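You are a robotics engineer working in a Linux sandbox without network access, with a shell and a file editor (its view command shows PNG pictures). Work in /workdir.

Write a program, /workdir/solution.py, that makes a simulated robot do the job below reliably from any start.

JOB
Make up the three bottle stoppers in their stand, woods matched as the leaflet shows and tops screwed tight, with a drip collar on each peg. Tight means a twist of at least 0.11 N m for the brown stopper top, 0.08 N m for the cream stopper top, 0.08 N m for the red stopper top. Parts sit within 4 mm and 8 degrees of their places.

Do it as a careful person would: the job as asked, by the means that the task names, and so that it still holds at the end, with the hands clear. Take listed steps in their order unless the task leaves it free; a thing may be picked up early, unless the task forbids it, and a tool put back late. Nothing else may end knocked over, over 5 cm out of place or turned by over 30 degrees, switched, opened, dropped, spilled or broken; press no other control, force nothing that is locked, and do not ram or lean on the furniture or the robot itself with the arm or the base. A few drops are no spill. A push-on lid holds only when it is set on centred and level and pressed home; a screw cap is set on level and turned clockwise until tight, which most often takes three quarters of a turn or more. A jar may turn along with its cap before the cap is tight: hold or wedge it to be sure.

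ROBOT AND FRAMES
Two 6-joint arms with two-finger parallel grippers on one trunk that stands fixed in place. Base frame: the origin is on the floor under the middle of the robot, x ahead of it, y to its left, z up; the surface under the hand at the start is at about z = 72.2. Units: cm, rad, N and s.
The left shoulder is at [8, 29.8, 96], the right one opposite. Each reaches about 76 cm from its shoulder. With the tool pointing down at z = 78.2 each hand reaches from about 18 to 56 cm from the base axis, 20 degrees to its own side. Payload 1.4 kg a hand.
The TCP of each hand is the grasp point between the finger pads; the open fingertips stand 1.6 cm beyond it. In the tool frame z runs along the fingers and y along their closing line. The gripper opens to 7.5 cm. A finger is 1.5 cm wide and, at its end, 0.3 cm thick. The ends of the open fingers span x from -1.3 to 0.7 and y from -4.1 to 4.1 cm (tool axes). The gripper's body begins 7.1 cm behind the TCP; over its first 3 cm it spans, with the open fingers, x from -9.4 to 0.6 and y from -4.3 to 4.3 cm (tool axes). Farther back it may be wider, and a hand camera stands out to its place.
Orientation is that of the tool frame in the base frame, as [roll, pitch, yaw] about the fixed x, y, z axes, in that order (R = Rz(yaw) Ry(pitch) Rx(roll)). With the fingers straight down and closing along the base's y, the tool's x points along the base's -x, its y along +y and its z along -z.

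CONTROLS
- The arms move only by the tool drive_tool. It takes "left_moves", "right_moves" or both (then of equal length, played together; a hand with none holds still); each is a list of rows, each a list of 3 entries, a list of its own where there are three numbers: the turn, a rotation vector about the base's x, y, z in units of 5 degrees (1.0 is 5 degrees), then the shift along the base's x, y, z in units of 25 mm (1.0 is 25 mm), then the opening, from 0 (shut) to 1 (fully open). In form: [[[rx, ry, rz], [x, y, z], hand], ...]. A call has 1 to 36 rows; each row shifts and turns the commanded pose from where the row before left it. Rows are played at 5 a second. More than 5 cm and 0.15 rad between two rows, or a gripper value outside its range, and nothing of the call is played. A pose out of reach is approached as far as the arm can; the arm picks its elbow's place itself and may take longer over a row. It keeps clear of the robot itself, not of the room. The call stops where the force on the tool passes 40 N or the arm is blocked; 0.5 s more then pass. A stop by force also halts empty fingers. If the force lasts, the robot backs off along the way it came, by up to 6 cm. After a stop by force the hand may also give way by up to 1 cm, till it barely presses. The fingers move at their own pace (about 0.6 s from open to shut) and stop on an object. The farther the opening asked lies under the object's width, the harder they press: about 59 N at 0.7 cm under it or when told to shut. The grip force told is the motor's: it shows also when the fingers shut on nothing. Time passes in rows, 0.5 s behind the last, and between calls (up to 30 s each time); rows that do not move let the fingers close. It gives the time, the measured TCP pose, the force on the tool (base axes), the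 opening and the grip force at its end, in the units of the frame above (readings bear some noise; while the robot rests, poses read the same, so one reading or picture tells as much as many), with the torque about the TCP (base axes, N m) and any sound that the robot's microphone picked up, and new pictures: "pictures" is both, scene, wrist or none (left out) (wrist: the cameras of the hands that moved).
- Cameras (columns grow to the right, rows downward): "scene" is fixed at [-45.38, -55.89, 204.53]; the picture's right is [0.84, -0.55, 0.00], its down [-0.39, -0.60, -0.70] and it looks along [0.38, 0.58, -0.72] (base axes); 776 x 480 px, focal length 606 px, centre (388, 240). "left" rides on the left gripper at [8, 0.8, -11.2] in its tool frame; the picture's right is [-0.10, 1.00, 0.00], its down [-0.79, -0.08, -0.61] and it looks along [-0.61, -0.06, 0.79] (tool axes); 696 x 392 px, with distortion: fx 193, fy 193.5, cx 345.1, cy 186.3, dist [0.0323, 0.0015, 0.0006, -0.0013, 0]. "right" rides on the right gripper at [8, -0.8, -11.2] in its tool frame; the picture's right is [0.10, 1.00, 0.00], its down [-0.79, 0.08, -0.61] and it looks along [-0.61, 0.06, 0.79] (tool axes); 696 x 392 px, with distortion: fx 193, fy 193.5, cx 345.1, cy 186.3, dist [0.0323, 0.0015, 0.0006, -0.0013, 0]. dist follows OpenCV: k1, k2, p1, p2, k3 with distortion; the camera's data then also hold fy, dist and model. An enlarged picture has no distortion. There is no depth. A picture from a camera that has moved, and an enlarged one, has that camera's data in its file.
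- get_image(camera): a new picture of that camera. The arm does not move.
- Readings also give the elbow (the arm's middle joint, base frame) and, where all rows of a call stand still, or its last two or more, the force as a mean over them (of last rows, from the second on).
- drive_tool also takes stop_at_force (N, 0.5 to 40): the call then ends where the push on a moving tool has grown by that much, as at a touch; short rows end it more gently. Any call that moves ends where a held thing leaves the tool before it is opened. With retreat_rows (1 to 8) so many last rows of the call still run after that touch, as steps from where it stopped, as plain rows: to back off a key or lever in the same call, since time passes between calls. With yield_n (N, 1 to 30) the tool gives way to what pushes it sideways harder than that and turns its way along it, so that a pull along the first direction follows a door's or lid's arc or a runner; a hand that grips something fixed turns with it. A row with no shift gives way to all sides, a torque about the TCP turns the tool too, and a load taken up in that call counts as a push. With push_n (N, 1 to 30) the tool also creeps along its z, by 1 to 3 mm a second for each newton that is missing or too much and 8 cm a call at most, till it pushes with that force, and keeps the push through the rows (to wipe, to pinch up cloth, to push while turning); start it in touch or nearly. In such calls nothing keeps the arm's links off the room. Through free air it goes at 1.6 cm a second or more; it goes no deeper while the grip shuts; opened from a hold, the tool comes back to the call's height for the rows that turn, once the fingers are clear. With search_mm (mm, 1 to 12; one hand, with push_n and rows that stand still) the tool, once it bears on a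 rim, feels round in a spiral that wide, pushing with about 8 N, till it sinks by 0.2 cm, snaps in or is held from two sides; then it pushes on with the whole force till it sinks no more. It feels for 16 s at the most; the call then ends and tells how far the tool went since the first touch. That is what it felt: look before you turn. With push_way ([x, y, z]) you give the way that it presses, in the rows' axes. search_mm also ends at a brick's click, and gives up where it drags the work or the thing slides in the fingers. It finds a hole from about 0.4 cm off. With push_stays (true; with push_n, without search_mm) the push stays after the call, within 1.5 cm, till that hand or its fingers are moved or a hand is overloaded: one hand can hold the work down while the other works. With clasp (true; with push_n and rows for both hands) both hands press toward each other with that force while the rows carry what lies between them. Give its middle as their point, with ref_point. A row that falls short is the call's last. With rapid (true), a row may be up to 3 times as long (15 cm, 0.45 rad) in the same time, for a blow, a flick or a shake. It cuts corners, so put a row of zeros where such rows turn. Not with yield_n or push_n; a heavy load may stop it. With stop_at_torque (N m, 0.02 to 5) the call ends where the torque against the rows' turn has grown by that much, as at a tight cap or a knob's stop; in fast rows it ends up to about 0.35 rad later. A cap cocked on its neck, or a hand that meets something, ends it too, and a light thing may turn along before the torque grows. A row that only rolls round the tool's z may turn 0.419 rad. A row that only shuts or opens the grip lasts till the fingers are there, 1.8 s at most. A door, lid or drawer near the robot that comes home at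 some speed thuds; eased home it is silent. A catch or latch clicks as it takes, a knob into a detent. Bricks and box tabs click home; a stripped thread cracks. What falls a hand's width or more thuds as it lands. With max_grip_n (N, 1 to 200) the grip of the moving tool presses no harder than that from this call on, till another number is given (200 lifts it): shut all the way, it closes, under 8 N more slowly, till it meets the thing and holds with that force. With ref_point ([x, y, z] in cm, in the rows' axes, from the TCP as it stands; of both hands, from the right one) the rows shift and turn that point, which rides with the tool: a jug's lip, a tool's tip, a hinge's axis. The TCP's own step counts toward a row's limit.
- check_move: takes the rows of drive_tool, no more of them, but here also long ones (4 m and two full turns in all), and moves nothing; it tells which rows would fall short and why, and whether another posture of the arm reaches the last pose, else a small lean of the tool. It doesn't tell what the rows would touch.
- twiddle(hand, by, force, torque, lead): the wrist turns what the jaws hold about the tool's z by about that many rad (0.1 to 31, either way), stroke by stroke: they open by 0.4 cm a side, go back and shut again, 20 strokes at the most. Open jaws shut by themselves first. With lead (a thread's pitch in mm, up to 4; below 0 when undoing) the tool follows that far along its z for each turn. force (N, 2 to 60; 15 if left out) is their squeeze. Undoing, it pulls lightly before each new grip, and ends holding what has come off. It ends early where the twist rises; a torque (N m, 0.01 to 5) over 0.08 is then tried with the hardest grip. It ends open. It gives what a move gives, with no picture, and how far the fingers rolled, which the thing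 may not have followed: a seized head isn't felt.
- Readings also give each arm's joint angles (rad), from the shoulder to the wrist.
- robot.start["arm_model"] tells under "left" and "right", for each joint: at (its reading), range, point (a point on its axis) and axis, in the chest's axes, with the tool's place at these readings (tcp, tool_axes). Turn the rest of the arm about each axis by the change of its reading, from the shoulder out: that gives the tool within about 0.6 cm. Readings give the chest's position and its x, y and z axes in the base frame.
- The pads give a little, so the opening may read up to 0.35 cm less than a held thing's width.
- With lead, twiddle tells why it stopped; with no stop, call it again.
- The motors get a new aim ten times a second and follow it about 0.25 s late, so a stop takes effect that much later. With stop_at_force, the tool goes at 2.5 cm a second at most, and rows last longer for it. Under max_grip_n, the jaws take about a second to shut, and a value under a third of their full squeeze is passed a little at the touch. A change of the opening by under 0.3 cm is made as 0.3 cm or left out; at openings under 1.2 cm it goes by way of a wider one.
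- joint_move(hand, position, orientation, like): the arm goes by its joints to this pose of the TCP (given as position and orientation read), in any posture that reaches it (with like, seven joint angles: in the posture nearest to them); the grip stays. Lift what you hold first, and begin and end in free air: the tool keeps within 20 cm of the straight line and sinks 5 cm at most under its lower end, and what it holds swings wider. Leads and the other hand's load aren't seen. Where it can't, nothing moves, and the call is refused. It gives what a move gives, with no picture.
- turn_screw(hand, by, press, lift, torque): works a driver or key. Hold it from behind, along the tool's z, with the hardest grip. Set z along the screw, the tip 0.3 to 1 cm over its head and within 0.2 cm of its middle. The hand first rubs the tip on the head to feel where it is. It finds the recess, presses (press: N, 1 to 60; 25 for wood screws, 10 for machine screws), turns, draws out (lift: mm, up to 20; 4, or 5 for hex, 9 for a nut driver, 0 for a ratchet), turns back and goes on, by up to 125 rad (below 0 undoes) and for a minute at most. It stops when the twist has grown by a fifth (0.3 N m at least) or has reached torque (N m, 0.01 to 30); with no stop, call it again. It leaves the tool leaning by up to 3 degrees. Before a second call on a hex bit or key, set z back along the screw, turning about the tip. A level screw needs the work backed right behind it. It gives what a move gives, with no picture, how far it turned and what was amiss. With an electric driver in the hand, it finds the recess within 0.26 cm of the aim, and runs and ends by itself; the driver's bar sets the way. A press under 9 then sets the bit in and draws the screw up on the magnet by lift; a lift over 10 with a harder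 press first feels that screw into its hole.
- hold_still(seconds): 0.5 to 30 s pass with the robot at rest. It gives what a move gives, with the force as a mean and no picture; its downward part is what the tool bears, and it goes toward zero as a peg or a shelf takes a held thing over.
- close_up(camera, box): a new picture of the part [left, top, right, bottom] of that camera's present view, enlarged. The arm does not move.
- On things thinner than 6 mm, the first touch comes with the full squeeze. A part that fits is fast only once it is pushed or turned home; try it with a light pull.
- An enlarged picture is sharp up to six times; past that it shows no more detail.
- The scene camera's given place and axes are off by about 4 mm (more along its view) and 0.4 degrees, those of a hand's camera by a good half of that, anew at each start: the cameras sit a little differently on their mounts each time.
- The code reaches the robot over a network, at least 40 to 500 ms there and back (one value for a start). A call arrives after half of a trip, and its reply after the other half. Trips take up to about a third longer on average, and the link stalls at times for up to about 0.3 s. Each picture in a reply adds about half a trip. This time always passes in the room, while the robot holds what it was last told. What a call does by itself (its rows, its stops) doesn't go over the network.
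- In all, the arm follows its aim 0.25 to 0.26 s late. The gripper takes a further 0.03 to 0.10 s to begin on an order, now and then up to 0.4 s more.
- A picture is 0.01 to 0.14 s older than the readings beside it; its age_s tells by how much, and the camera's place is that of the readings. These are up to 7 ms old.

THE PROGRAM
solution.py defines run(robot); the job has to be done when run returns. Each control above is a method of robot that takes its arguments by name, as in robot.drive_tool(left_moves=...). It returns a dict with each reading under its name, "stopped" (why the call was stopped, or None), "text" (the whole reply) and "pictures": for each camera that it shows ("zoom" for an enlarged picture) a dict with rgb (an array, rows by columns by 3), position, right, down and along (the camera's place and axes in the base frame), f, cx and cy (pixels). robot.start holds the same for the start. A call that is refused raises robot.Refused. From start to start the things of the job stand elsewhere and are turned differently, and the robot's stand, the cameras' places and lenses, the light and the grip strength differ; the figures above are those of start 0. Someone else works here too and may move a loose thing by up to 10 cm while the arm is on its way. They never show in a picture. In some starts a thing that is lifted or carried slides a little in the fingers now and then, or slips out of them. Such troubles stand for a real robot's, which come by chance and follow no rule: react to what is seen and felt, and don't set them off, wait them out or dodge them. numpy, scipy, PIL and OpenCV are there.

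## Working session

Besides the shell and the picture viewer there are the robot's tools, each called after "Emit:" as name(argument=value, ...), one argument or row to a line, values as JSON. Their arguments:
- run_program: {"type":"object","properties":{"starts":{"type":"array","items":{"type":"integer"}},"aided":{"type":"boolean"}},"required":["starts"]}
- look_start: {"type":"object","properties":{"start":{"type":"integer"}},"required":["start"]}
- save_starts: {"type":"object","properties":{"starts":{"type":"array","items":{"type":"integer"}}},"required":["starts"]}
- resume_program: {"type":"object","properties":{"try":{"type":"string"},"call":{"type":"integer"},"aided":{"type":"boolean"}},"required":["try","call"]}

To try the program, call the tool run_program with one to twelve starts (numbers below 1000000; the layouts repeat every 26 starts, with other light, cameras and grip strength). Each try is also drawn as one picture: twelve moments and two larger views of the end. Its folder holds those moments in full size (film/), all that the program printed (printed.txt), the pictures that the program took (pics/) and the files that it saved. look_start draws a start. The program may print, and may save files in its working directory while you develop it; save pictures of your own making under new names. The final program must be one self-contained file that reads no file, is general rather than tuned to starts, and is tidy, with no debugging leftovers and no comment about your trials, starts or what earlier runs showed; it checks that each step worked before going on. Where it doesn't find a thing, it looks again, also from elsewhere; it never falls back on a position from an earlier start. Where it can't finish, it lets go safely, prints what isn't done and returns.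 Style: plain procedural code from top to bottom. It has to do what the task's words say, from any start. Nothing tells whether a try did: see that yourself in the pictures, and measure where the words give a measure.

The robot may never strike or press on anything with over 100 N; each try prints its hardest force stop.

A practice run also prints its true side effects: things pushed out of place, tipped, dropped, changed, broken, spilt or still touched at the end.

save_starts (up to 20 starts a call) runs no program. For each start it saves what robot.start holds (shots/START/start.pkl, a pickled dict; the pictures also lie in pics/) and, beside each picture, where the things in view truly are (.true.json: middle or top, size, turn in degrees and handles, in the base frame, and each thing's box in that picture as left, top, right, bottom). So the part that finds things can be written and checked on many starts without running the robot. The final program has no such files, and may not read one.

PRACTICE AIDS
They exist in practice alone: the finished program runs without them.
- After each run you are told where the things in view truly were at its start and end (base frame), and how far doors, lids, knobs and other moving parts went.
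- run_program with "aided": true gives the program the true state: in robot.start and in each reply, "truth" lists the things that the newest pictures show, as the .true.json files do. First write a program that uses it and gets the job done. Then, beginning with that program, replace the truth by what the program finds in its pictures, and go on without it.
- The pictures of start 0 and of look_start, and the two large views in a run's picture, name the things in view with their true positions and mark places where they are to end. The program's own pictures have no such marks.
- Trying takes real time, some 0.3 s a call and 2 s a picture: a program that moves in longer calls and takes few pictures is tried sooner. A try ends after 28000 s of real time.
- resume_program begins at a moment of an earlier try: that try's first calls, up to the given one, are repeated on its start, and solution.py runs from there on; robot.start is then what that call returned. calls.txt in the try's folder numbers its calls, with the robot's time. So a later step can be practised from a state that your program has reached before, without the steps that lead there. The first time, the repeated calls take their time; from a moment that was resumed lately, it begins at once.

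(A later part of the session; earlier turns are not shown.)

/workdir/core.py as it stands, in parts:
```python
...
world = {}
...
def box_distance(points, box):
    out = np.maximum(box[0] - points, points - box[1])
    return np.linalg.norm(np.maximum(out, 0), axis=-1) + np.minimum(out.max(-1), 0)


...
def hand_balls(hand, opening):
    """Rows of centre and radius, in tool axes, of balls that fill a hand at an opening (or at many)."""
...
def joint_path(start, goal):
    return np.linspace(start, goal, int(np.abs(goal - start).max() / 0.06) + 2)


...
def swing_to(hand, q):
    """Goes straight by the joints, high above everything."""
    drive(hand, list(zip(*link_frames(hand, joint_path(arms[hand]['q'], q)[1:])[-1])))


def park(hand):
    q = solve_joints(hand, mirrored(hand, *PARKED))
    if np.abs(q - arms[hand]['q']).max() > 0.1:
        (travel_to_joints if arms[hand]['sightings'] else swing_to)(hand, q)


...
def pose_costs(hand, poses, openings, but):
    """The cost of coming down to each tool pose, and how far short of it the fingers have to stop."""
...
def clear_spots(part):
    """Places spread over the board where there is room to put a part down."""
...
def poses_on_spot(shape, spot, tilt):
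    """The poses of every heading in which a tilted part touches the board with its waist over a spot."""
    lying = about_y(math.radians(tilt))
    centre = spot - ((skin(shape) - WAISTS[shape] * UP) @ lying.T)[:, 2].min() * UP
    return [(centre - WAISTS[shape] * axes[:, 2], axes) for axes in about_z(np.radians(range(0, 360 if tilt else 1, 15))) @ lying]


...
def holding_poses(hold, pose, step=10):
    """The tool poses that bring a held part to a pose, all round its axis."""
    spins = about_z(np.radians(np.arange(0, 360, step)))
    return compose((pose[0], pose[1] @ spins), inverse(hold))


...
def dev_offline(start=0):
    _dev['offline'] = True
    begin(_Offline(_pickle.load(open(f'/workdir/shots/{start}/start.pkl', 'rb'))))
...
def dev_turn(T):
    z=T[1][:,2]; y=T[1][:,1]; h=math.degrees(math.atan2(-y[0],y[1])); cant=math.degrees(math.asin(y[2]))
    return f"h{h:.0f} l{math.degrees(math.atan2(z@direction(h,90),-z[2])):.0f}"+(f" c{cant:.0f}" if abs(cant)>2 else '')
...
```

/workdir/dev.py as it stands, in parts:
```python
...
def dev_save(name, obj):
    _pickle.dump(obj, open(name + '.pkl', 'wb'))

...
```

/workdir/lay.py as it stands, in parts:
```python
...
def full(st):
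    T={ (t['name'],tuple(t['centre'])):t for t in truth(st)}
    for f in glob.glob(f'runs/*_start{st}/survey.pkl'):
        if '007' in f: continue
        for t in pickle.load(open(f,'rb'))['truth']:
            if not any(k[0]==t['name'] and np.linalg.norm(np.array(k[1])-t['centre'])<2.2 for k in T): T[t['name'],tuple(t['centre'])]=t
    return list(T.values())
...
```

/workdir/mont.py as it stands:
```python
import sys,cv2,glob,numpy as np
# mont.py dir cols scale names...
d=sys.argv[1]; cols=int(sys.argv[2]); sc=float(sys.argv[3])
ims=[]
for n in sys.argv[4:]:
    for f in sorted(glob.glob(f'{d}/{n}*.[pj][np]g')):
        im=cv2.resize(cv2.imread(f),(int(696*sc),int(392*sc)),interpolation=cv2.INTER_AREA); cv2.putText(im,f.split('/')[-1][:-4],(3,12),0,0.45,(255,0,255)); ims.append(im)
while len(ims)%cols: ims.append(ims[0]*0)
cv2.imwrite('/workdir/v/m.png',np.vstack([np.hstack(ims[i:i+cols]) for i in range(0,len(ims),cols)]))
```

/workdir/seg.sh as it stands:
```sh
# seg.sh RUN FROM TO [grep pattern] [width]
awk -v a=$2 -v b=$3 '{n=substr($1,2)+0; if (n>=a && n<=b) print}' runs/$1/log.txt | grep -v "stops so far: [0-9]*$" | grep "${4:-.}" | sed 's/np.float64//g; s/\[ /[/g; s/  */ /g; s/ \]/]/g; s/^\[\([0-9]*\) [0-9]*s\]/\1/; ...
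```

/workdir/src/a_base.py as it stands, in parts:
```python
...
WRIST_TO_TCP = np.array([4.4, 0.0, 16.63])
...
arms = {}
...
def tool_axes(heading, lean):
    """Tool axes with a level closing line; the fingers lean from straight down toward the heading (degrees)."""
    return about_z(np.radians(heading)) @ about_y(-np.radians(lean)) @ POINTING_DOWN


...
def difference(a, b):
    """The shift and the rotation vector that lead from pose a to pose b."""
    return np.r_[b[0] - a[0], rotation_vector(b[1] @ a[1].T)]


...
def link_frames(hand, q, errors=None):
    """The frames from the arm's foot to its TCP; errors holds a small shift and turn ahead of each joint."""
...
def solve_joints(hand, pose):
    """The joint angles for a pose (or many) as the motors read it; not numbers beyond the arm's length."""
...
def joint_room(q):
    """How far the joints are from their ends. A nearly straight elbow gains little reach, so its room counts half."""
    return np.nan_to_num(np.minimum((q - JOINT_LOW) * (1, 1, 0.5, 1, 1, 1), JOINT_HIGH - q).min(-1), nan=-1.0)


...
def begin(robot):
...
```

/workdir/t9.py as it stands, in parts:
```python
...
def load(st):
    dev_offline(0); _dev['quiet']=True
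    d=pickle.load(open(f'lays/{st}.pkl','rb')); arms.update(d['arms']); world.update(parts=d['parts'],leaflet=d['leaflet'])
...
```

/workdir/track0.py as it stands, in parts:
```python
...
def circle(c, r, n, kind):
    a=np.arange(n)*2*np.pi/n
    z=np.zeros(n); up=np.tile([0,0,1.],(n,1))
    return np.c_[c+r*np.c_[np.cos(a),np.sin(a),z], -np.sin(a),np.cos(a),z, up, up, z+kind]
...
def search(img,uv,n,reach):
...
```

View /workdir/v/m.png

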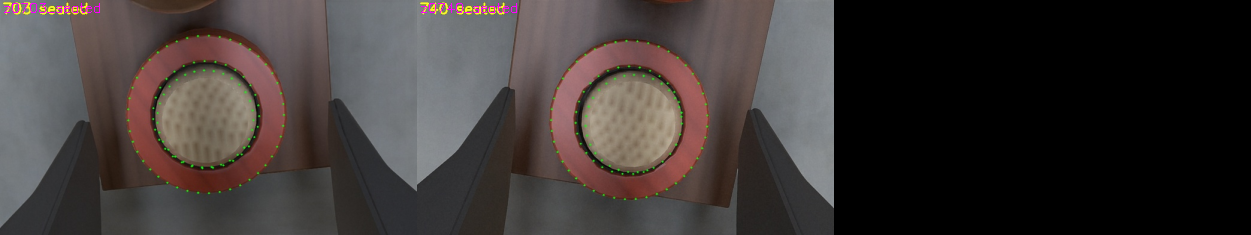

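View /workdir/start0/pics/000_scene.png

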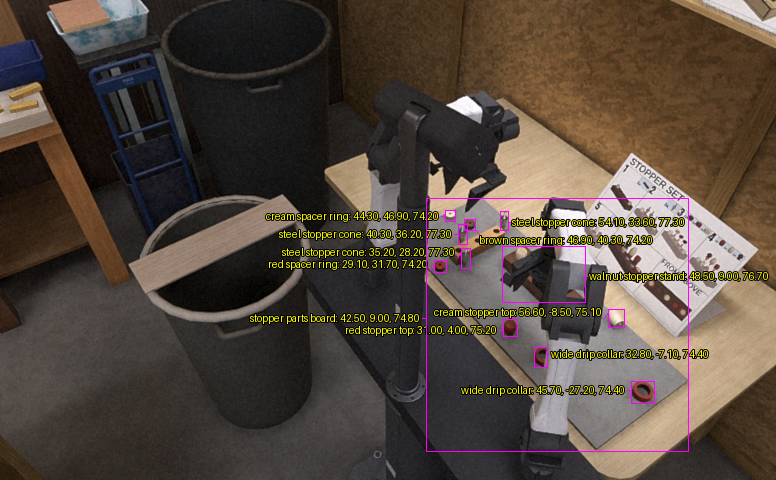

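```bash
cd /workdir && grep -l check_move runs/*/calls.txt | head; sed -n '258,263p;396,399p' runs/028_start16/calls.txt | cut -c1-250; ls runs/028_start16/film; cat build.py | head -40; ls *.py
```

```text
258 364.8 s drive_tool
259 365.9 s drive_tool
260 368.4 s drive_tool
261 370.1 s drive_tool
262 375.4 s drive_tool
263 387.0 s drive_tool
396 609.7 s drive_tool
397 610.8 s drive_tool
398 611.9 s drive_tool
399 614.3 s drive_tool
00_0s.png
01_36s.png
02_73s.png
03_125s.png
04_184s.png
05_257s.png
06_318s.png
07_459s.png
08_639s.png
09_788s.png
10_925s.png
11_1062s.png
import sys, glob, re
final = '--final' in sys.argv
extra = [a for a in sys.argv[1:] if not a.startswith('--')]
text = '\n\n'.join(open(f).read().rstrip('\n') + '\n' for f in sorted(glob.glob('src/*.py')))
if final:
    text = ''.join(l for l in text.splitlines(True) if not l.rstrip().endswith('#dev'))
    text = re.sub(r'\n{4,}', '\n\n\n', text)
else:
    text += '\n\n' + open('dev.py').read()
open('core.py', 'w').write(text)
for f in extra:
    text += '\n\n' + open(f).read()
open('solution.py', 'w').write(text)
compile(text, 'solution.py', 'exec')
import ast, builtins, symtable, collections
names = collections.Counter(n.name for n in ast.parse(text).body if isinstance(n, ast.FunctionDef))
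for n, c in names.items():
    if c > 1: print('DUPLICATE', n)
top = symtable.symtable(text, 's', 'exec')
known = {s.get_name() for s in top.get_symbols() if s.is_assigned() or s.is_imported() or s.is_namespace()} | set(dir(builtins))
used = set()
def walk(t):
    for s in t.get_symbols():
        if s.is_global() and s.is_referenced():
            used.add(s.get_name())
            if s.get_name() not in known: print('UNDEFINED', s.get_name(), 'in', t.get_name())
        if t is not top and s.is_local() and s.get_name() in names and not t.get_name().startswith('dev'): print('shadows', s.get_name(), 'in', t.get_name())
    for c in t.get_children(): walk(c)
walk(top)
if final: print('unused', sorted(n for n in known - set(dir(builtins)) - used if n != 'run'))
ba.py
brief.py
build.py
core.py
dev.py
ed.py
errm.py
errm2.py
errm3.py
exp1.py
exp10.py
exp11.py
exp12.py
exp13.py
exp2.py
exp3.py
exp4.py
exp5.py
exp6.py
exp7.py
exp8.py
exp9.py
ident.py
kin0.py
lay.py
lib0.py
mont.py
solution.py
t1.py
t10.py
t11.py
t2.py
t3.py
t4.py
t5.py
t6.py
t7.py
t8.py
t9.py
track0.py
truth0.py
vis0.py
```

```bash
cd /workdir && cat > exp14.py <<'EOF'
def run(robot):
    begin(robot)
    park('left')
    hand = 'right'
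    swing_to(hand, solve_joints(hand, (np.array([36., -12, 92]), tool_axes(60, 10))))
    rng = np.random.default_rng(1)
    out = []
    while len(out) < 700:
        pos = np.array([rng.uniform(12, 42), rng.uniform(-55, 20), rng.uniform(75, 95)])
        R = tool_axes(rng.uniform(-180, 180), rng.uniform(-35, 60))
        q = solve_joints(hand, (pos, R))
        if joint_room(q) < 0.03: continue
        W = pos - R @ WRIST_TO_TCP
        if W[0] > 27: continue
        path = joint_path(arms[hand]['q'], q)
        path = path[np.unique(np.linspace(0, len(path) - 1, 7).astype(int))]
        P = list(zip(*link_frames(hand, path)[-1])); P[0] = arms[hand]['aim']
        steps = [difference(a, b) for a, b in zip(P, P[1:])]
        rows = [[(s[3:] / math.radians(5)).tolist(), (s[:3] / 2.5).tolist(), 1.0] for s in steps]
        try: text = robot.check_move(right_moves=rows)['text']
        except robot.Refused as e: text = 'REFUSED ' + str(e)
        out.append((path, text))
    dev_save('probe', out)
    import collections
    for t, c in collections.Counter(t[:400] for _, t in out).most_common(4): print(c, t)
EOF
sed -i 's/^for n, c in names.items():/for n, c in names.items():/' build.py; python build.py exp14.py
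```

```text
DUPLICATE run
```

Emit:
run_program(
  starts=[16],
)

```text
start 16: the program ran to its end; ended at 250 s after 702 calls; force stops 0; side effects: none; picture: runs/029_start16/film.png
truly, at the start (base frame, cm): steel stopper cone middle [46.9, 33.3, 77.3], turned 75.0 degrees; cream spacer ring middle [29.9, 30.8, 74.2], turned -173.0 degrees; steel stopper cone middle [52.5, 30.5, 77.3], turned -154.0 degrees; red spacer ring middle [52.2, 39.4, 74.2], turned 95.0 degrees; steel stopper cone middle [28.9, 42.9, 77.3], turned -56.0 degrees; brown spacer ring middle [31.7, 37.7, 74.2], turned -176.0 degrees; wide drip collar middle [32.5, -16.0, 74.4], turned -170.0 degrees; wide drip collar middle [56.1, -19.5, 74.4], turned -139.0 degrees; brown stopper top middle [30.8, -33.0, 75.1], turned 85.0 degrees; cream stopper top middle [29.7, -3.3, 75.1], turned 83.0 degrees; red stopper top middle [30.7, 8.9, 75.2], turned -32.0 degrees; stopper parts board middle [42.5, 4.0, 74.8], turned -90.0 degrees; walnut stopper stand middle [48.5, 4.0, 76.7], turned -90.0 degrees
truly, at the end (base frame, cm): steel stopper cone middle [46.9, 33.3, 77.3], turned 75.0 degrees; cream spacer ring middle [29.9, 30.8, 74.2], turned -173.0 degrees; steel stopper cone middle [52.5, 30.5, 77.3], turned -154.0 degrees; red spacer ring middle [52.2, 39.4, 74.2], turned 95.0 degrees; steel stopper cone middle [28.9, 42.9, 77.3], turned -56.0 degrees; brown spacer ring middle [31.7, 37.7, 74.2], turned -176.0 degrees; wide drip collar middle [32.5, -16.0, 74.4], turned -170.0 degrees; wide drip collar middle [56.1, -19.5, 74.4], turned -139.0 degrees; brown stopper top middle [30.8, -33.0, 75.1], turned 85.0 degrees; cream stopper top middle [29.7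, -3.3, 75.1], turned 83.0 degrees; red stopper top middle [30.7, 8.9, 75.2], turned -32.0 degrees; walnut stopper stand middle [48.5, 4.0, 76.7], turned -90.0 degrees; stopper parts board middle [42.5, 4.0, 74.8], turned -90.0 degrees; stopper set leaflet middle [74.4, -2.2, 85.5], turned -93.0 degrees
432 every row is in reach
3 right hand would fall short: row 5, 6 (row 5: the arm would meet the robot's body; short by 2.7 cm and 0.244 rad; no clear posture reaches the last pose from here)
3 right hand would fall short: row 5, 6 (row 5: the arm would meet the robot's body; short by 0.7 cm and 0.035 rad; no clear posture reaches the last pose from here)
3 right hand would fall short: row 5, 6 (row 5: the arm would meet the robot's body; short by 0.6 cm and 0.035 rad; no clear posture reaches the last pose from here)
```

```bash
cd /workdir && export OMP_NUM_THREADS=1 && cat > t12.py <<'EOF'
from core import *
import pickle, re, collections
out = pickle.load(open('runs/029_start16/probe.pkl','rb'))
print(collections.Counter(re.sub(r'[\d.]+','#',t.split('(')[1].split(';')[0]) if '(' in t else t for _,t in out))
X=[];Y=[]
for path,t in out:
    if 'every' in t:
        for q in path[1:]: X.append(q);Y.append(0)
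    elif 'body' in t:
        r=int(re.search(r'\(row (\d+)',t).group(1))
        for q in path[1:r]: X.append(q);Y.append(0)
        X.append(path[r]);Y.append(1)
X=np.array(X);Y=np.array(Y); print(len(X),Y.sum())
F=link_frames('right',X)
import matplotlib; matplotlib.use('Agg'); import matplotlib.pyplot as plt
fig,ax=plt.subplots(2,3,figsize=(15,9))
for k,(name,P) in enumerate((('J4',F[3][0]),('W',F[4][0]),('TCP',F[6][0]))):
    for y,c in ((0,'g'),(1,'r')):
        ax[0,k].plot(P[Y==y,1],P[Y==y,0],c+'.',ms=3+2*y); ax[1,k].plot(P[Y==y,2],P[Y==y,0],c+'.',ms=3+2*y)
    ax[0,k].set_title(name)
plt.tight_layout(); plt.savefig('v/m.png',dpi=80)
pickle.dump((X,Y),open('probeXY.pkl','wb'))
EOF
python t12.py
```

```text
Counter({'every row is in reach': 432, "row #: the arm would meet the robot's body": 268})
4072 268Traceback (most recent call last):
  File "/workdir/t12.py", line 15, in <module>
    import matplotlib; matplotlib.use('Agg'); import matplotlib.pyplot as plt
    ^^^^^^^^^^^^^^^^^
ModuleNotFoundError: No module named 'matplotlib'
```

View /workdir/v/m.png

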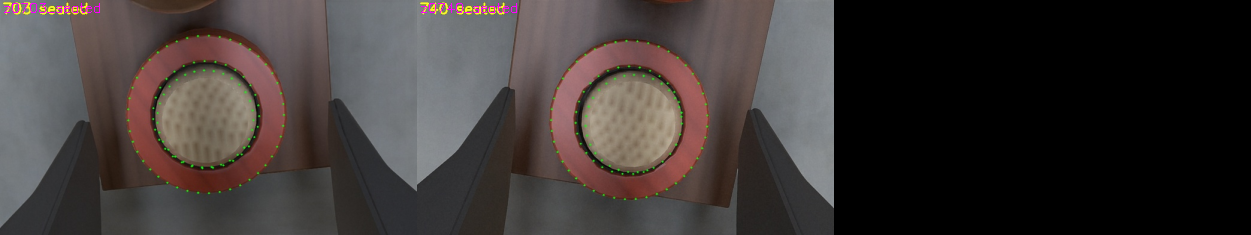

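```bash
cd /workdir && export OMP_NUM_THREADS=1 && python - <<'EOF'
s=open('t12.py').read()
s=s[:s.index('import matplotlib')]+'''
pickle.dump((X,Y),open('probeXY.pkl','wb'))
ims=[]
for k,(name,P) in enumerate((('J4',F[3][0]),('W',F[4][0]),('TCP',F[6][0]))):
    col=[]
    for a,lo in ((1,-60),(2,60)):
        im=np.full((300,480,3),255,np.uint8)
        for g in range(-100,200,10):
            cv2.line(im,(int((g-lo)*6),0),(int((g-lo)*6),300),(220,220,220)); cv2.putText(im,str(g),(int((g-lo)*6),296),0,0.35,(0,0,0))
            cv2.line(im,(0,int(270-g*6)),(480,int(270-g*6)),(220,220,220)); cv2.putText(im,str(g),(0,int(270-g*6)),0,0.35,(0,0,0))
        for y,c in ((0,(0,160,0)),(1,(0,0,255))):
            for p in P[Y==y]: cv2.circle(im,(int((p[a]-lo)*6),int(270-p[0]*6)),1+y,c,-1)
        cv2.putText(im,name,(30,14),0,0.5,(0,0,0)); col.append(im)
    ims.append(np.vstack(col))
cv2.imwrite('v/m.png',np.hstack(ims))
'''
open('t12.py','w').write(s)
EOF
python t12.py
```

```text
Counter({'every row is in reach': 432, "row #: the arm would meet the robot's body": 268})
4072 268
```

View /workdir/v/m.png

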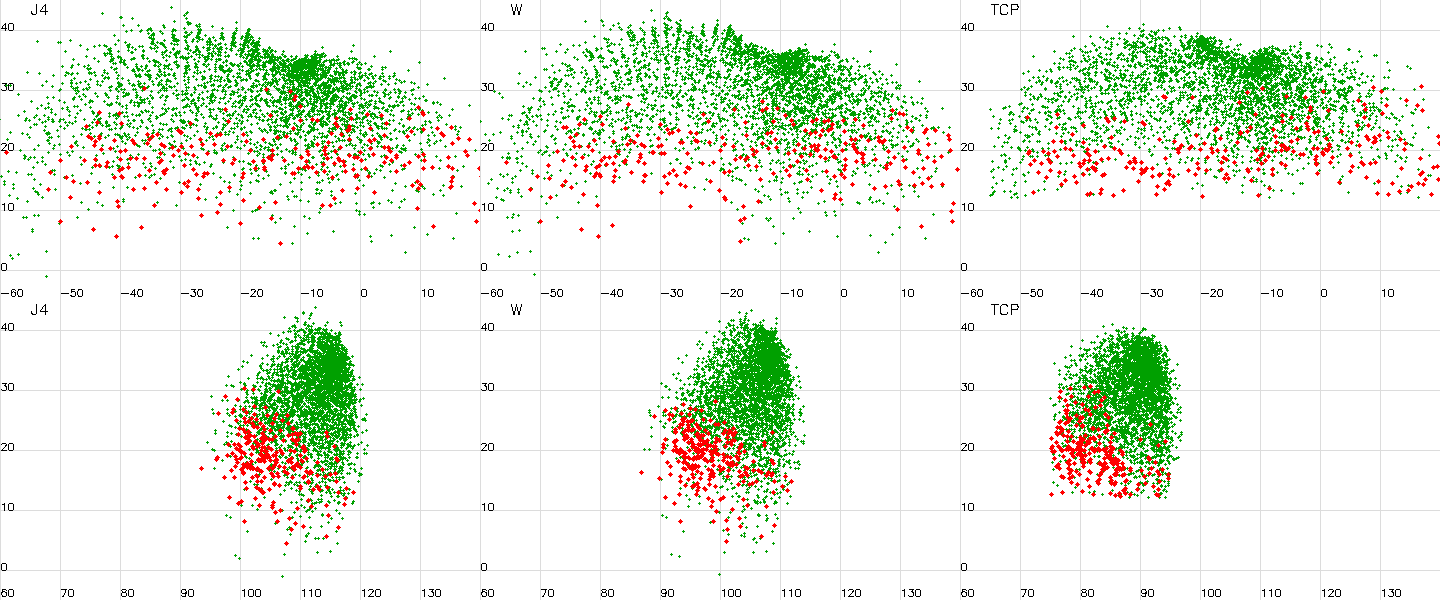

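```bash
cd /workdir && export OMP_NUM_THREADS=1 && cat > t13.py <<'EOF'
from core import *
import pickle
X,Y=pickle.load(open('probeXY.pkl','rb'))
F=link_frames('right',X); P,R=F[-1]
balls=hand_balls('right',7.5)
pts=P[:,None]+balls[:,:3]@np.swapaxes(R,1,2)
res=[]
for x0 in np.arange(8,24,0.5):
  for z0 in np.arange(76,100,1.0):
    d=(box_distance(pts,(np.array([-50,-80,0.]),np.array([x0,80,z0])))-balls[:,3]).min(1)
    for t in (0,0.5,1,1.5,2,3,4):
        res.append((((d<t)!=Y).sum(),x0,z0,t))
res.sort(); print(res[:8])
_,x0,z0,t=res[0]
D=(box_distance(pts,(np.array([-50,-80,0.]),np.array([x0,80,z0])))-balls[:,3]); d=D.min(1)
for i in np.nonzero((Y==1)&(d>t+0.5))[0][:40]: print('missed',d[i].round(1),P[i],dev_turn((P[i],R[i])),'W',F[4][0][i],'cam',pts[i,-1])
print('false', np.sort(d[(Y==0)])[:30])
for i in np.nonzero((Y==0)&(d<t-1))[0][:12]: print('false',d[i].round(1),P[i],dev_turn((P[i],R[i])),balls[D[i].argmin()],pts[i,D[i].argmin()])
EOF
python t13.py
```

```text
[(np.int64(120), np.float64(14.0), np.float64(84.0), 2), (np.int64(121), np.float64(15.0), np.float64(85.0), 1), (np.int64(122), np.float64(15.5), np.float64(84.0), 1), (np.int64(123), np.float64(12.5), np.float64(82.0), 4), (np.int64(123), np.float64(14.5), np.float64(84.0), 2), (np.int64(123), np.float64(15.5), np.float64(85.0), 0.5), (np.int64(124), np.float64(13.5), np.float64(83.0), 3), (np.int64(124), np.float64(16.0), np.float64(86.0), 0)]
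missed 9.0 [ 15.9  -20.74  94.74] h34 l20 W [ 14.68 -21.58 111.88] cam [  5.86 -28.55 103.46]
missed 6.6 [ 13.88 -27.13  92.28] h-71 l-4 W [ 15.71 -32.47 108.53] cam [ 10.51 -19.79 105.42]
missed 6.3 [ 16.84 -27.91  91.98] h-56 l-12 W [ 21.18 -34.32 107.34] cam [ 12.69 -23.2  106.07]
missed 11.5 [ 24.24 -29.3   91.69] h-7 l20 c-4 W [ 22.92 -27.84 108.78] cam [ 11.61 -27.96 100.44]
missed 2.9 [ 18.53 -25.7   85.24] h14 l0 W [ 22.84 -24.92 101.88] cam [ 10.02 -28.84  97.72]
missed 6.1 [ 16.04 -29.69  91.62] h-39 l18 c-3 W [ 16.04 -28.4  108.78] cam [  6.23 -22.19 100.87]
missed 2.8 [ 12.57 -27.23  88.44] h-37 l7 W [ 14.49 -28.7  105.47] cam [  3.83 -21.53  99.79]
missed 7.4 [ 12.4  -34.47  93.05] h29 l-19 W [ 20.72 -29.78 107.36] cam [  8.91 -37.36 107.8 ]
missed 3.8 [ 13.35 -25.97  89.53] h133 l-33 W [  4.74 -16.6  101.11] cam [ 14.46 -26.   104.91]
missed 6.9 [ 17.9  -29.73  92.58] h-86 l-6 W [ 18.32 -35.83 108.65] cam [ 16.57 -22.16 105.95]
missed 4.1 [ 14.31 -25.14  89.81] h-17 l8 W [ 16.29 -25.76 106.89] cam [  3.92 -22.73 100.96]
missed 7.5 [ 13.44 -36.4   93.16] h94 l-8 W [ 12.91 -29.67 108.98] cam [ 14.8  -43.42 106.82]
missed 6.1 [ 21.72 -26.71  90.14] h-118 l-12 W [ 18.16 -33.54 105.52] cam [ 23.9  -20.79 104.21]
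missed 5.3 [ 14.45 -25.58  90.96] h-9 l28 W [ 10.5  -24.95 107.69] cam [  0.65 -24.2   97.71]
missed 10.5 [ 21.48 -43.12  94.26] h-34 l45 c-3 W [ 14.71 -37.72 109.12] cam [  8.52 -35.16  96.77]
missed 7.2 [ 16.4  -29.17  92.91] h75 l-7 W [ 17.72 -22.96 108.9 ] cam [ 15.05 -36.52 106.41]
missed 8.0 [ 16.77 -38.82  93.76] h-48 l21 W [ 15.62 -37.53 110.88] cam [  7.66 -29.77 102.3 ]
missed 6.1 [ 18.4  -36.45  91.63] h-79 l46 W [ 16.65 -27.73 106.35] cam [ 14.62 -21.66  93.85]
missed 5.3 [ 22.11 -34.71  85.23] h-34 l9 W [ 23.66 -35.74 102.33] cam [ 12.72 -29.38  96.25]
missed 2.6 [22.31 -7.4  83.22] h69 l39 W [ 19.76 -13.95  98.92] cam [ 17.67 -21.53  87.29]
missed 7.7 [ 15.86 -39.49  93.18] h-176 l-22 W [  5.58 -40.22 106.96] cam [ 19.46 -38.44 108.14]
missed 4.6 [ 16.67 -21.93  90.26] h-95 l-24 W [ 15.78 -32.65 103.68] cam [ 16.13 -18.71 105.33]
missed 5.1 [ 15.66 -24.43  90.72] h-90 l5 W [ 15.68 -27.23 107.69] cam [ 14.79 -14.29 102.31]
missed 9.0 [ 15.23 -15.24  94.79] h71 l33 W [ 13.24 -20.1  111.18] cam [ 11.13 -28.97 100.5 ]
missed 7.5 [ 14.8  -25.24  93.3 ] h38 l18 W [ 13.87 -25.76 110.47] cam [  5.47 -33.54 102.35]
missed 6.0 [ 18.8  -16.08  91.35] h50 l28 W [ 16.21 -19.18 108.07] cam [ 10.53 -27.23  98.06]
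missed 2.8 [ 16.95 -31.06  88.45] h-58 l33 W [ 14.19 -26.61 104.84] cam [  8.74 -19.32  94.15]
missed 2.6 [ 18.17 -30.97  86.47] h18 l6 W [ 20.64 -30.19 103.48] cam [  8.65 -34.95  97.93]
missed 7.6 [ 20.74 -23.08  93.14] h-108 l-26 c12 W [ 14.79 -32.74 106.08] cam [ 18.03 -19.18 107.82]
missed 2.8 [ 16.62 -37.36  88.4 ] h23 l15 W [ 16.61 -37.36 105.61] cam [  5.98 -42.76  98.18]
missed 7.1 [ 12.66 -38.76  92.81] h-9 l33 W [  7.35 -37.94 109.15] cam [ -1.65 -37.35  98.39]
false [-7.14 -5.98 -5.77 -5.67 -5.55 -5.25 -4.93 -4.47 -4.14 -3.61 -3.37 -3.29 -3.07 -2.96 -2.79 -2.43 -2.25 -2.17 -2.09 -2.07 -1.98 -1.97 -1.95 -1.95 -1.89 -1.85 -1.8  -1.65 -1.63 -1.59]
false -0.3 [ 13.25 -46.89  85.38] h-89 l-8 [-0.4  -3.9   1.45  0.16] [  9.36 -47.15  83.88]
false -0.2 [ 25.2  -43.78  77.34] h-125 l-10 c5 [-8.1  -4.8  -7.8   1.62] [ 15.41 -48.31  83.08]
false -1.6 [ 21.59 -49.31  77.66] h-106 l-8 c4 [-8.1  -4.8  -7.8   1.62] [ 14.03 -56.6   83.92]
false -7.1 [ 14.52 -50.77  75.61] h-142 l-11 [-5.2  -4.6  -3.3   1.02] [  7.17 -50.73  77.88]
false -2.4 [ 20.53 -54.26  77.21] h-133 l6 [-6.8  -4.95 -5.1   1.43] [ 12.67 -55.48  83.  ]
false -2.2 [ 26.97 -49.39  80.53] h-14 l41 [  9.    -0.8  -12.5    2.31] [ 12.25 -46.54  84.14]
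false -4.5 [ 20.37 -51.49  79.76] h-28 l47 [  9.    -0.8  -12.5    2.31] [  6.57 -44.93  81.83]
false -1.8 [ 16.78 -54.46  79.99] h-67 l-17 [-0.1  -4.6  -3.3   0.96] [ 12.97 -57.25  83.11]
false -2.0 [ 15.92 -49.42  82.91] h-123 l17 [-0.4  -3.9   1.45  0.16] [ 12.21 -47.97  81.64]
false -0.1 [ 25.01 -53.25  79.87] h-125 l-18 [-8.1  -4.8  -7.8   1.62] [ 15.28 -58.8   84.78]
false -3.4 [ 13.08 -54.3   82.33] h-110 l13 [ 0.55 -3.9   1.45  0.17] [  9.5  -52.75  80.8 ]
false 0.9 [25.14  3.6  85.04] h38 l47 c-8 [  9.    -0.8  -12.5    2.31] [13.36 -6.12 87.25]
```

```bash
cd /workdir && export OMP_NUM_THREADS=1 && cat > t13.py <<'EOF'
from core import *
import pickle
from scipy.optimize import minimize
X,Y=pickle.load(open('probeXY.pkl','rb'))
F=link_frames('right',X); P,R=F[-1]
keep=(P[:,0]<34)
X,Y,P,R=X[keep],Y[keep],P[keep],R[keep]; F=link_frames('right',X)
balls=hand_balls('right',7.5); balls=balls[[i for i in range(len(balls)) if i%3==0 or i>=44]]
pts=P[:,None]+balls[:,:3]@np.swapaxes(R,1,2)
def dist(p):
    x0,z0,y0,sx,sz,sw,mx,mw=p
    a=box_distance(pts,(np.array([-50,-y0,0.]),np.array([x0,y0,z0])))
    fold=np.stack([pts[...,0],np.abs(pts[...,1]),pts[...,2]],-1)
    b=np.hypot(np.hypot(fold[...,0]-6,fold[...,1]-30),np.maximum(fold[...,2]-sz,0))-sw
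    c=np.hypot(fold[...,0]-mx,fold[...,1])-mw
    return np.stack([(k-balls[:,3]).min(1) for k in (a,b,c)],1)
def loss(p):
    d=dist(p).min(1); s=np.where(Y==1,-1,1)*d
    return np.log1p(np.exp(-s*1.5)).clip(0,6).sum()
r=minimize(loss,[16,86,46,6,98,7,0,5],method='Powell',options=dict(maxfev=900)); print(r.x,r.fun)
D=dist(r.x); d=D.min(1); print('errors',((d<0)!=Y).sum(),'blocked max d',np.sort(d[Y==1])[-15:],'free min',np.sort(d[Y==0])[:15])
print('by',np.bincount(D[Y==1].argmin(1)))
for i in np.nonzero((Y==1)&(d>1.5))[0][:20]: print('missed',D[i].round(1),P[i],dev_turn((P[i],R[i])),'W',F[4][0][i],'cam',pts[i,-1])
EOF
python t13.py
```

```text
[ 15.98  85.49  43.07   6.    95.97   5.47 -27.15   5.  ] 138.1613266212741
errors 50 blocked max d [0.24 0.3  0.36 0.38 0.42 0.47 0.48 0.56 0.63 0.82 0.83 0.85 0.95 1.08 1.39] free min [-1.02 -0.83 -0.58 -0.54 -0.47 -0.47 -0.45 -0.43 -0.41 -0.39 -0.37 -0.36 -0.33 -0.28 -0.26]
by [228  40]
```

```bash
cd /workdir && sh seg.sh 028_start2 0 84 'found' 130; sh seg.sh 028_start2 223 256 'PLAN\|confirm\|found\|TROUBLE\|sight' 150; python mont.py runs/028_start2 3 0.6 z0226 z0254;  cat t9.py | head -50
```

```text
52 found red collar [-13.56 -3.15 1.02] axis [-. -.01 1.] merit .34
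52 found brown brown top [-1.23 -15.54 1.6] axis [-.88 .39 .28] merit .26
52 found red red top [ 1.54 -3.05 1.78] axis [-.01 -. 1.] merit .24
52 found red collar [ 7.05 -4.69 .67] axis [-. -.45 .89] merit .18
70 found red ring [15.24 21.34 .8] axis [-.01 . 1.] merit .36
70 found steel cone [1.69 38.27 3.85] axis [.01 -. 1.] merit .31
70 found cream ring [-4.66 3.77 .97] axis [-. . 1.] merit .3
70 found brown ring [1.49 25.96 .81] axis [-.01 .01 1.] merit .29
70 found steel cone [-12.03 23.82 3.96] axis [-.01 -. 1.] merit .28
70 found steel cone [7.72 34.14 3.9] axis [.01 . 1.] merit .23
83 found cream cream top [-1.55 -22.27 1.6] axis [1. .01 .01] merit .31
223 PLAN cream ring left .22 h101 l-5 opening 4.6 stations 0
225 sight left True .29 108 .92 [-.06 -.12 .05 .05 -.1 -.12] 1.53
226 confirm cream ring [(.0)] 62 moved [-.27 .05 .01] err [-5.73 -1.47 .17] tilt .0/0
226 TROUBLE the cream ring is not where it was
229 sight left True .28 150 .97 [-. -.08 -.04 -.07 -.18 -.04] .95
232 sight left True .29 116 1.0 [.04 .02 -.07 .14 .06 .14] .87
235 sight left True .28 140 .97 [.05 .08 .1 -.11 -.11 .18] 1.74
238 sight left True .28 62 1.0 [-.03 -.03 .04 -.1 .02 -.06] .39
243 sight left True .29 46 .79 [-.07 .04 .06 .13 -.08 .19] 1.41
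248 sight left True .28 80 .79 [.01 -.04 . -.13 .02 .08] .37
251 found cream ring [2.41 32.81 .89] axis [-.01 -.02 1.] merit .3
251 PLAN cream ring left .22 h64 l-5 opening 4.65 stations 0
253 sight left True .28 96 .95 [-.04 -.05 -.01 .06 -.16 -.02] .63
254 confirm cream ring [(.77)] 62 moved [-.01 .02 .03] err [-. .02 .12] tilt .3/0
# offline: plan the whole job on cached layouts
from core import *
from core import _dev
import pickle,glob,sys,time
from multiprocessing import Pool
def describe(T):
    z=T[1][:,2]; y=T[1][:,1]; h=math.degrees(math.atan2(-y[0],y[1])); cant=math.degrees(math.asin(y[2]))
    return f"h{h:.0f} l{math.degrees(math.atan2(z@direction(h,90),-z[2])):.0f}"+(f" c{cant:.0f}" if abs(cant)>2 else '')
def load(st):
    dev_offline(0); _dev['quiet']=True
    d=pickle.load(open(f'lays/{st}.pkl','rb')); arms.update(d['arms']); world.update(parts=d['parts'],leaflet=d['leaflet'])
def one(st):
    load(st); out=f"{st} B{-arms['left']['errors'][0,:2]}"; t0=time.time()
    steps=[('cone','steel',y,0.4) for y in HOLES.values()][::-1]+[('ring',WOODS[k][0],HOLES[k],5.6) for k in HOLES][::-1]+[(WOODS[k][1]+' top',WOODS[k][1],HOLES[k],7.3) for k in HOLES]+[('collar','red',y,4.2) for y in PEGS.values()]
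    for shape,wood,y,z in steps:
        seat=on_stand(y,z); P=[p for p in world['parts'] if (p['shape'],p['wood'])==(shape,wood) and p['seat'] is None and p['pose'] is not None]
        if not P: out+=f' | {shape} missing'; continue
        way,part=min([(plan(p,seat),p) for p in P],key=lambda w:w[0]['cost'])
        s=f" | {wood[0]}{shape.split()[-1][:3]} {way['cost']:.1f}"; first=way['cost']
        for k in range(4):
            if not np.isfinite(way['cost']): s+=f" at {middle(shape,part['pose'])} ax{part['pose'][1][:,2]}"; break
            hand=way['hand']; hold=compose(inverse(way['pose']),part['pose'])
            if shape in REVERSIBLE and hold[1][2,2]>0: hold=compose(hold,(length(shape)*UP,about_x(math.pi)))
            poses=holding_poses(hold,shifted(seat,0.4*UP)); c=seat_costs(hand,shape,poses,way['opening']-.7,[part]); i=c.argmin()
            b=best_station(hand,part,hold,way['stations'])
            d=f" {hand[0].upper()}[{describe(way['pose'])}"
            if c[i]<=b[0] and np.isfinite(c[i]): s+=(d+f">{describe((poses[0][i],poses[1][i]))}]" if first>2 or '-v' in sys.argv else hand[0].upper()); break
            if b[1] is None: s+=d+' STUCK'; break
            s+=d+f">{describe(b[2])} @{b[1][0][:2].round()}]"; part['pose']=b[1]
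            if 0<angle_between(b[1][1][:,2],UP)<45: part['pose']=(b[1][0]*(1,1,0),np.eye(3))
            way=plan(part,seat)
        part['pose']=seat; part['seat']=(y,z); out+=s
    return out+f' ({time.time()-t0:.0f}s)'
if __name__=='__main__':
    S=[int(a) for a in sys.argv[1:] if a[0]!='-'] or sorted(int(f[5:-4]) for f in glob.glob('lays/*.pkl'))
    for r in Pool(2).imap(one,S): print(r,flush=True)
```

View /workdir/v/m.png

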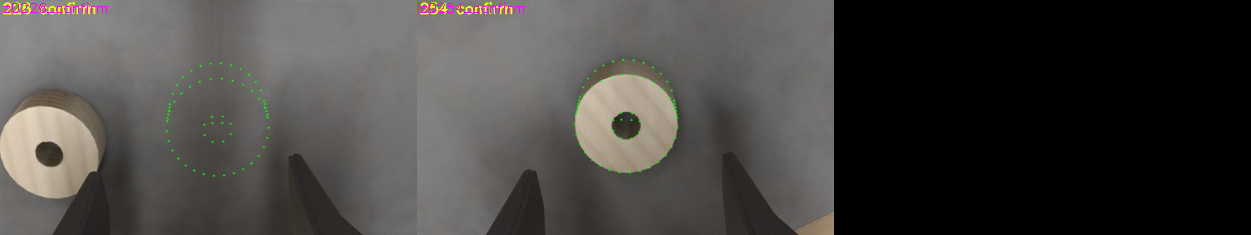

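```bash
cd /workdir && export OMP_NUM_THREADS=1 && python build.py && ls runs/028_start2/s06* | head -3 && cat > t11.py <<'EOF'
from core import *
import pickle, sys, glob
def load(path):
    dev_offline(0); d=pickle.load(open(path,'rb')); arms.update(d['arms']); world.update(d['world'])
if __name__=='__main__':
    load(sorted(glob.glob('runs/028_start2/s065*trouble.pkl'))[1])
    hand='right'; arm=arms[hand]; part=arm['held']; shape=part['shape']
    print(len(clear_spots(part)), clear_spots(part))
    for tilt in (82,60,45,20,0):
        for spot in clear_spots(part)[:8]:
            best=min(pose_costs(hand,holding_poses(arm['hold'],pose),6.5,[part])[0].min() for pose in poses_on_spot(shape,spot,tilt)[::2])
            print(tilt,spot,best)
EOF
python t11.py
```

```text
runs/028_start2/s0650_trouble.pkl
runs/028_start2/s0652_trouble.pkl
runs/028_start2/s0654_trouble.pkl
0 []
```

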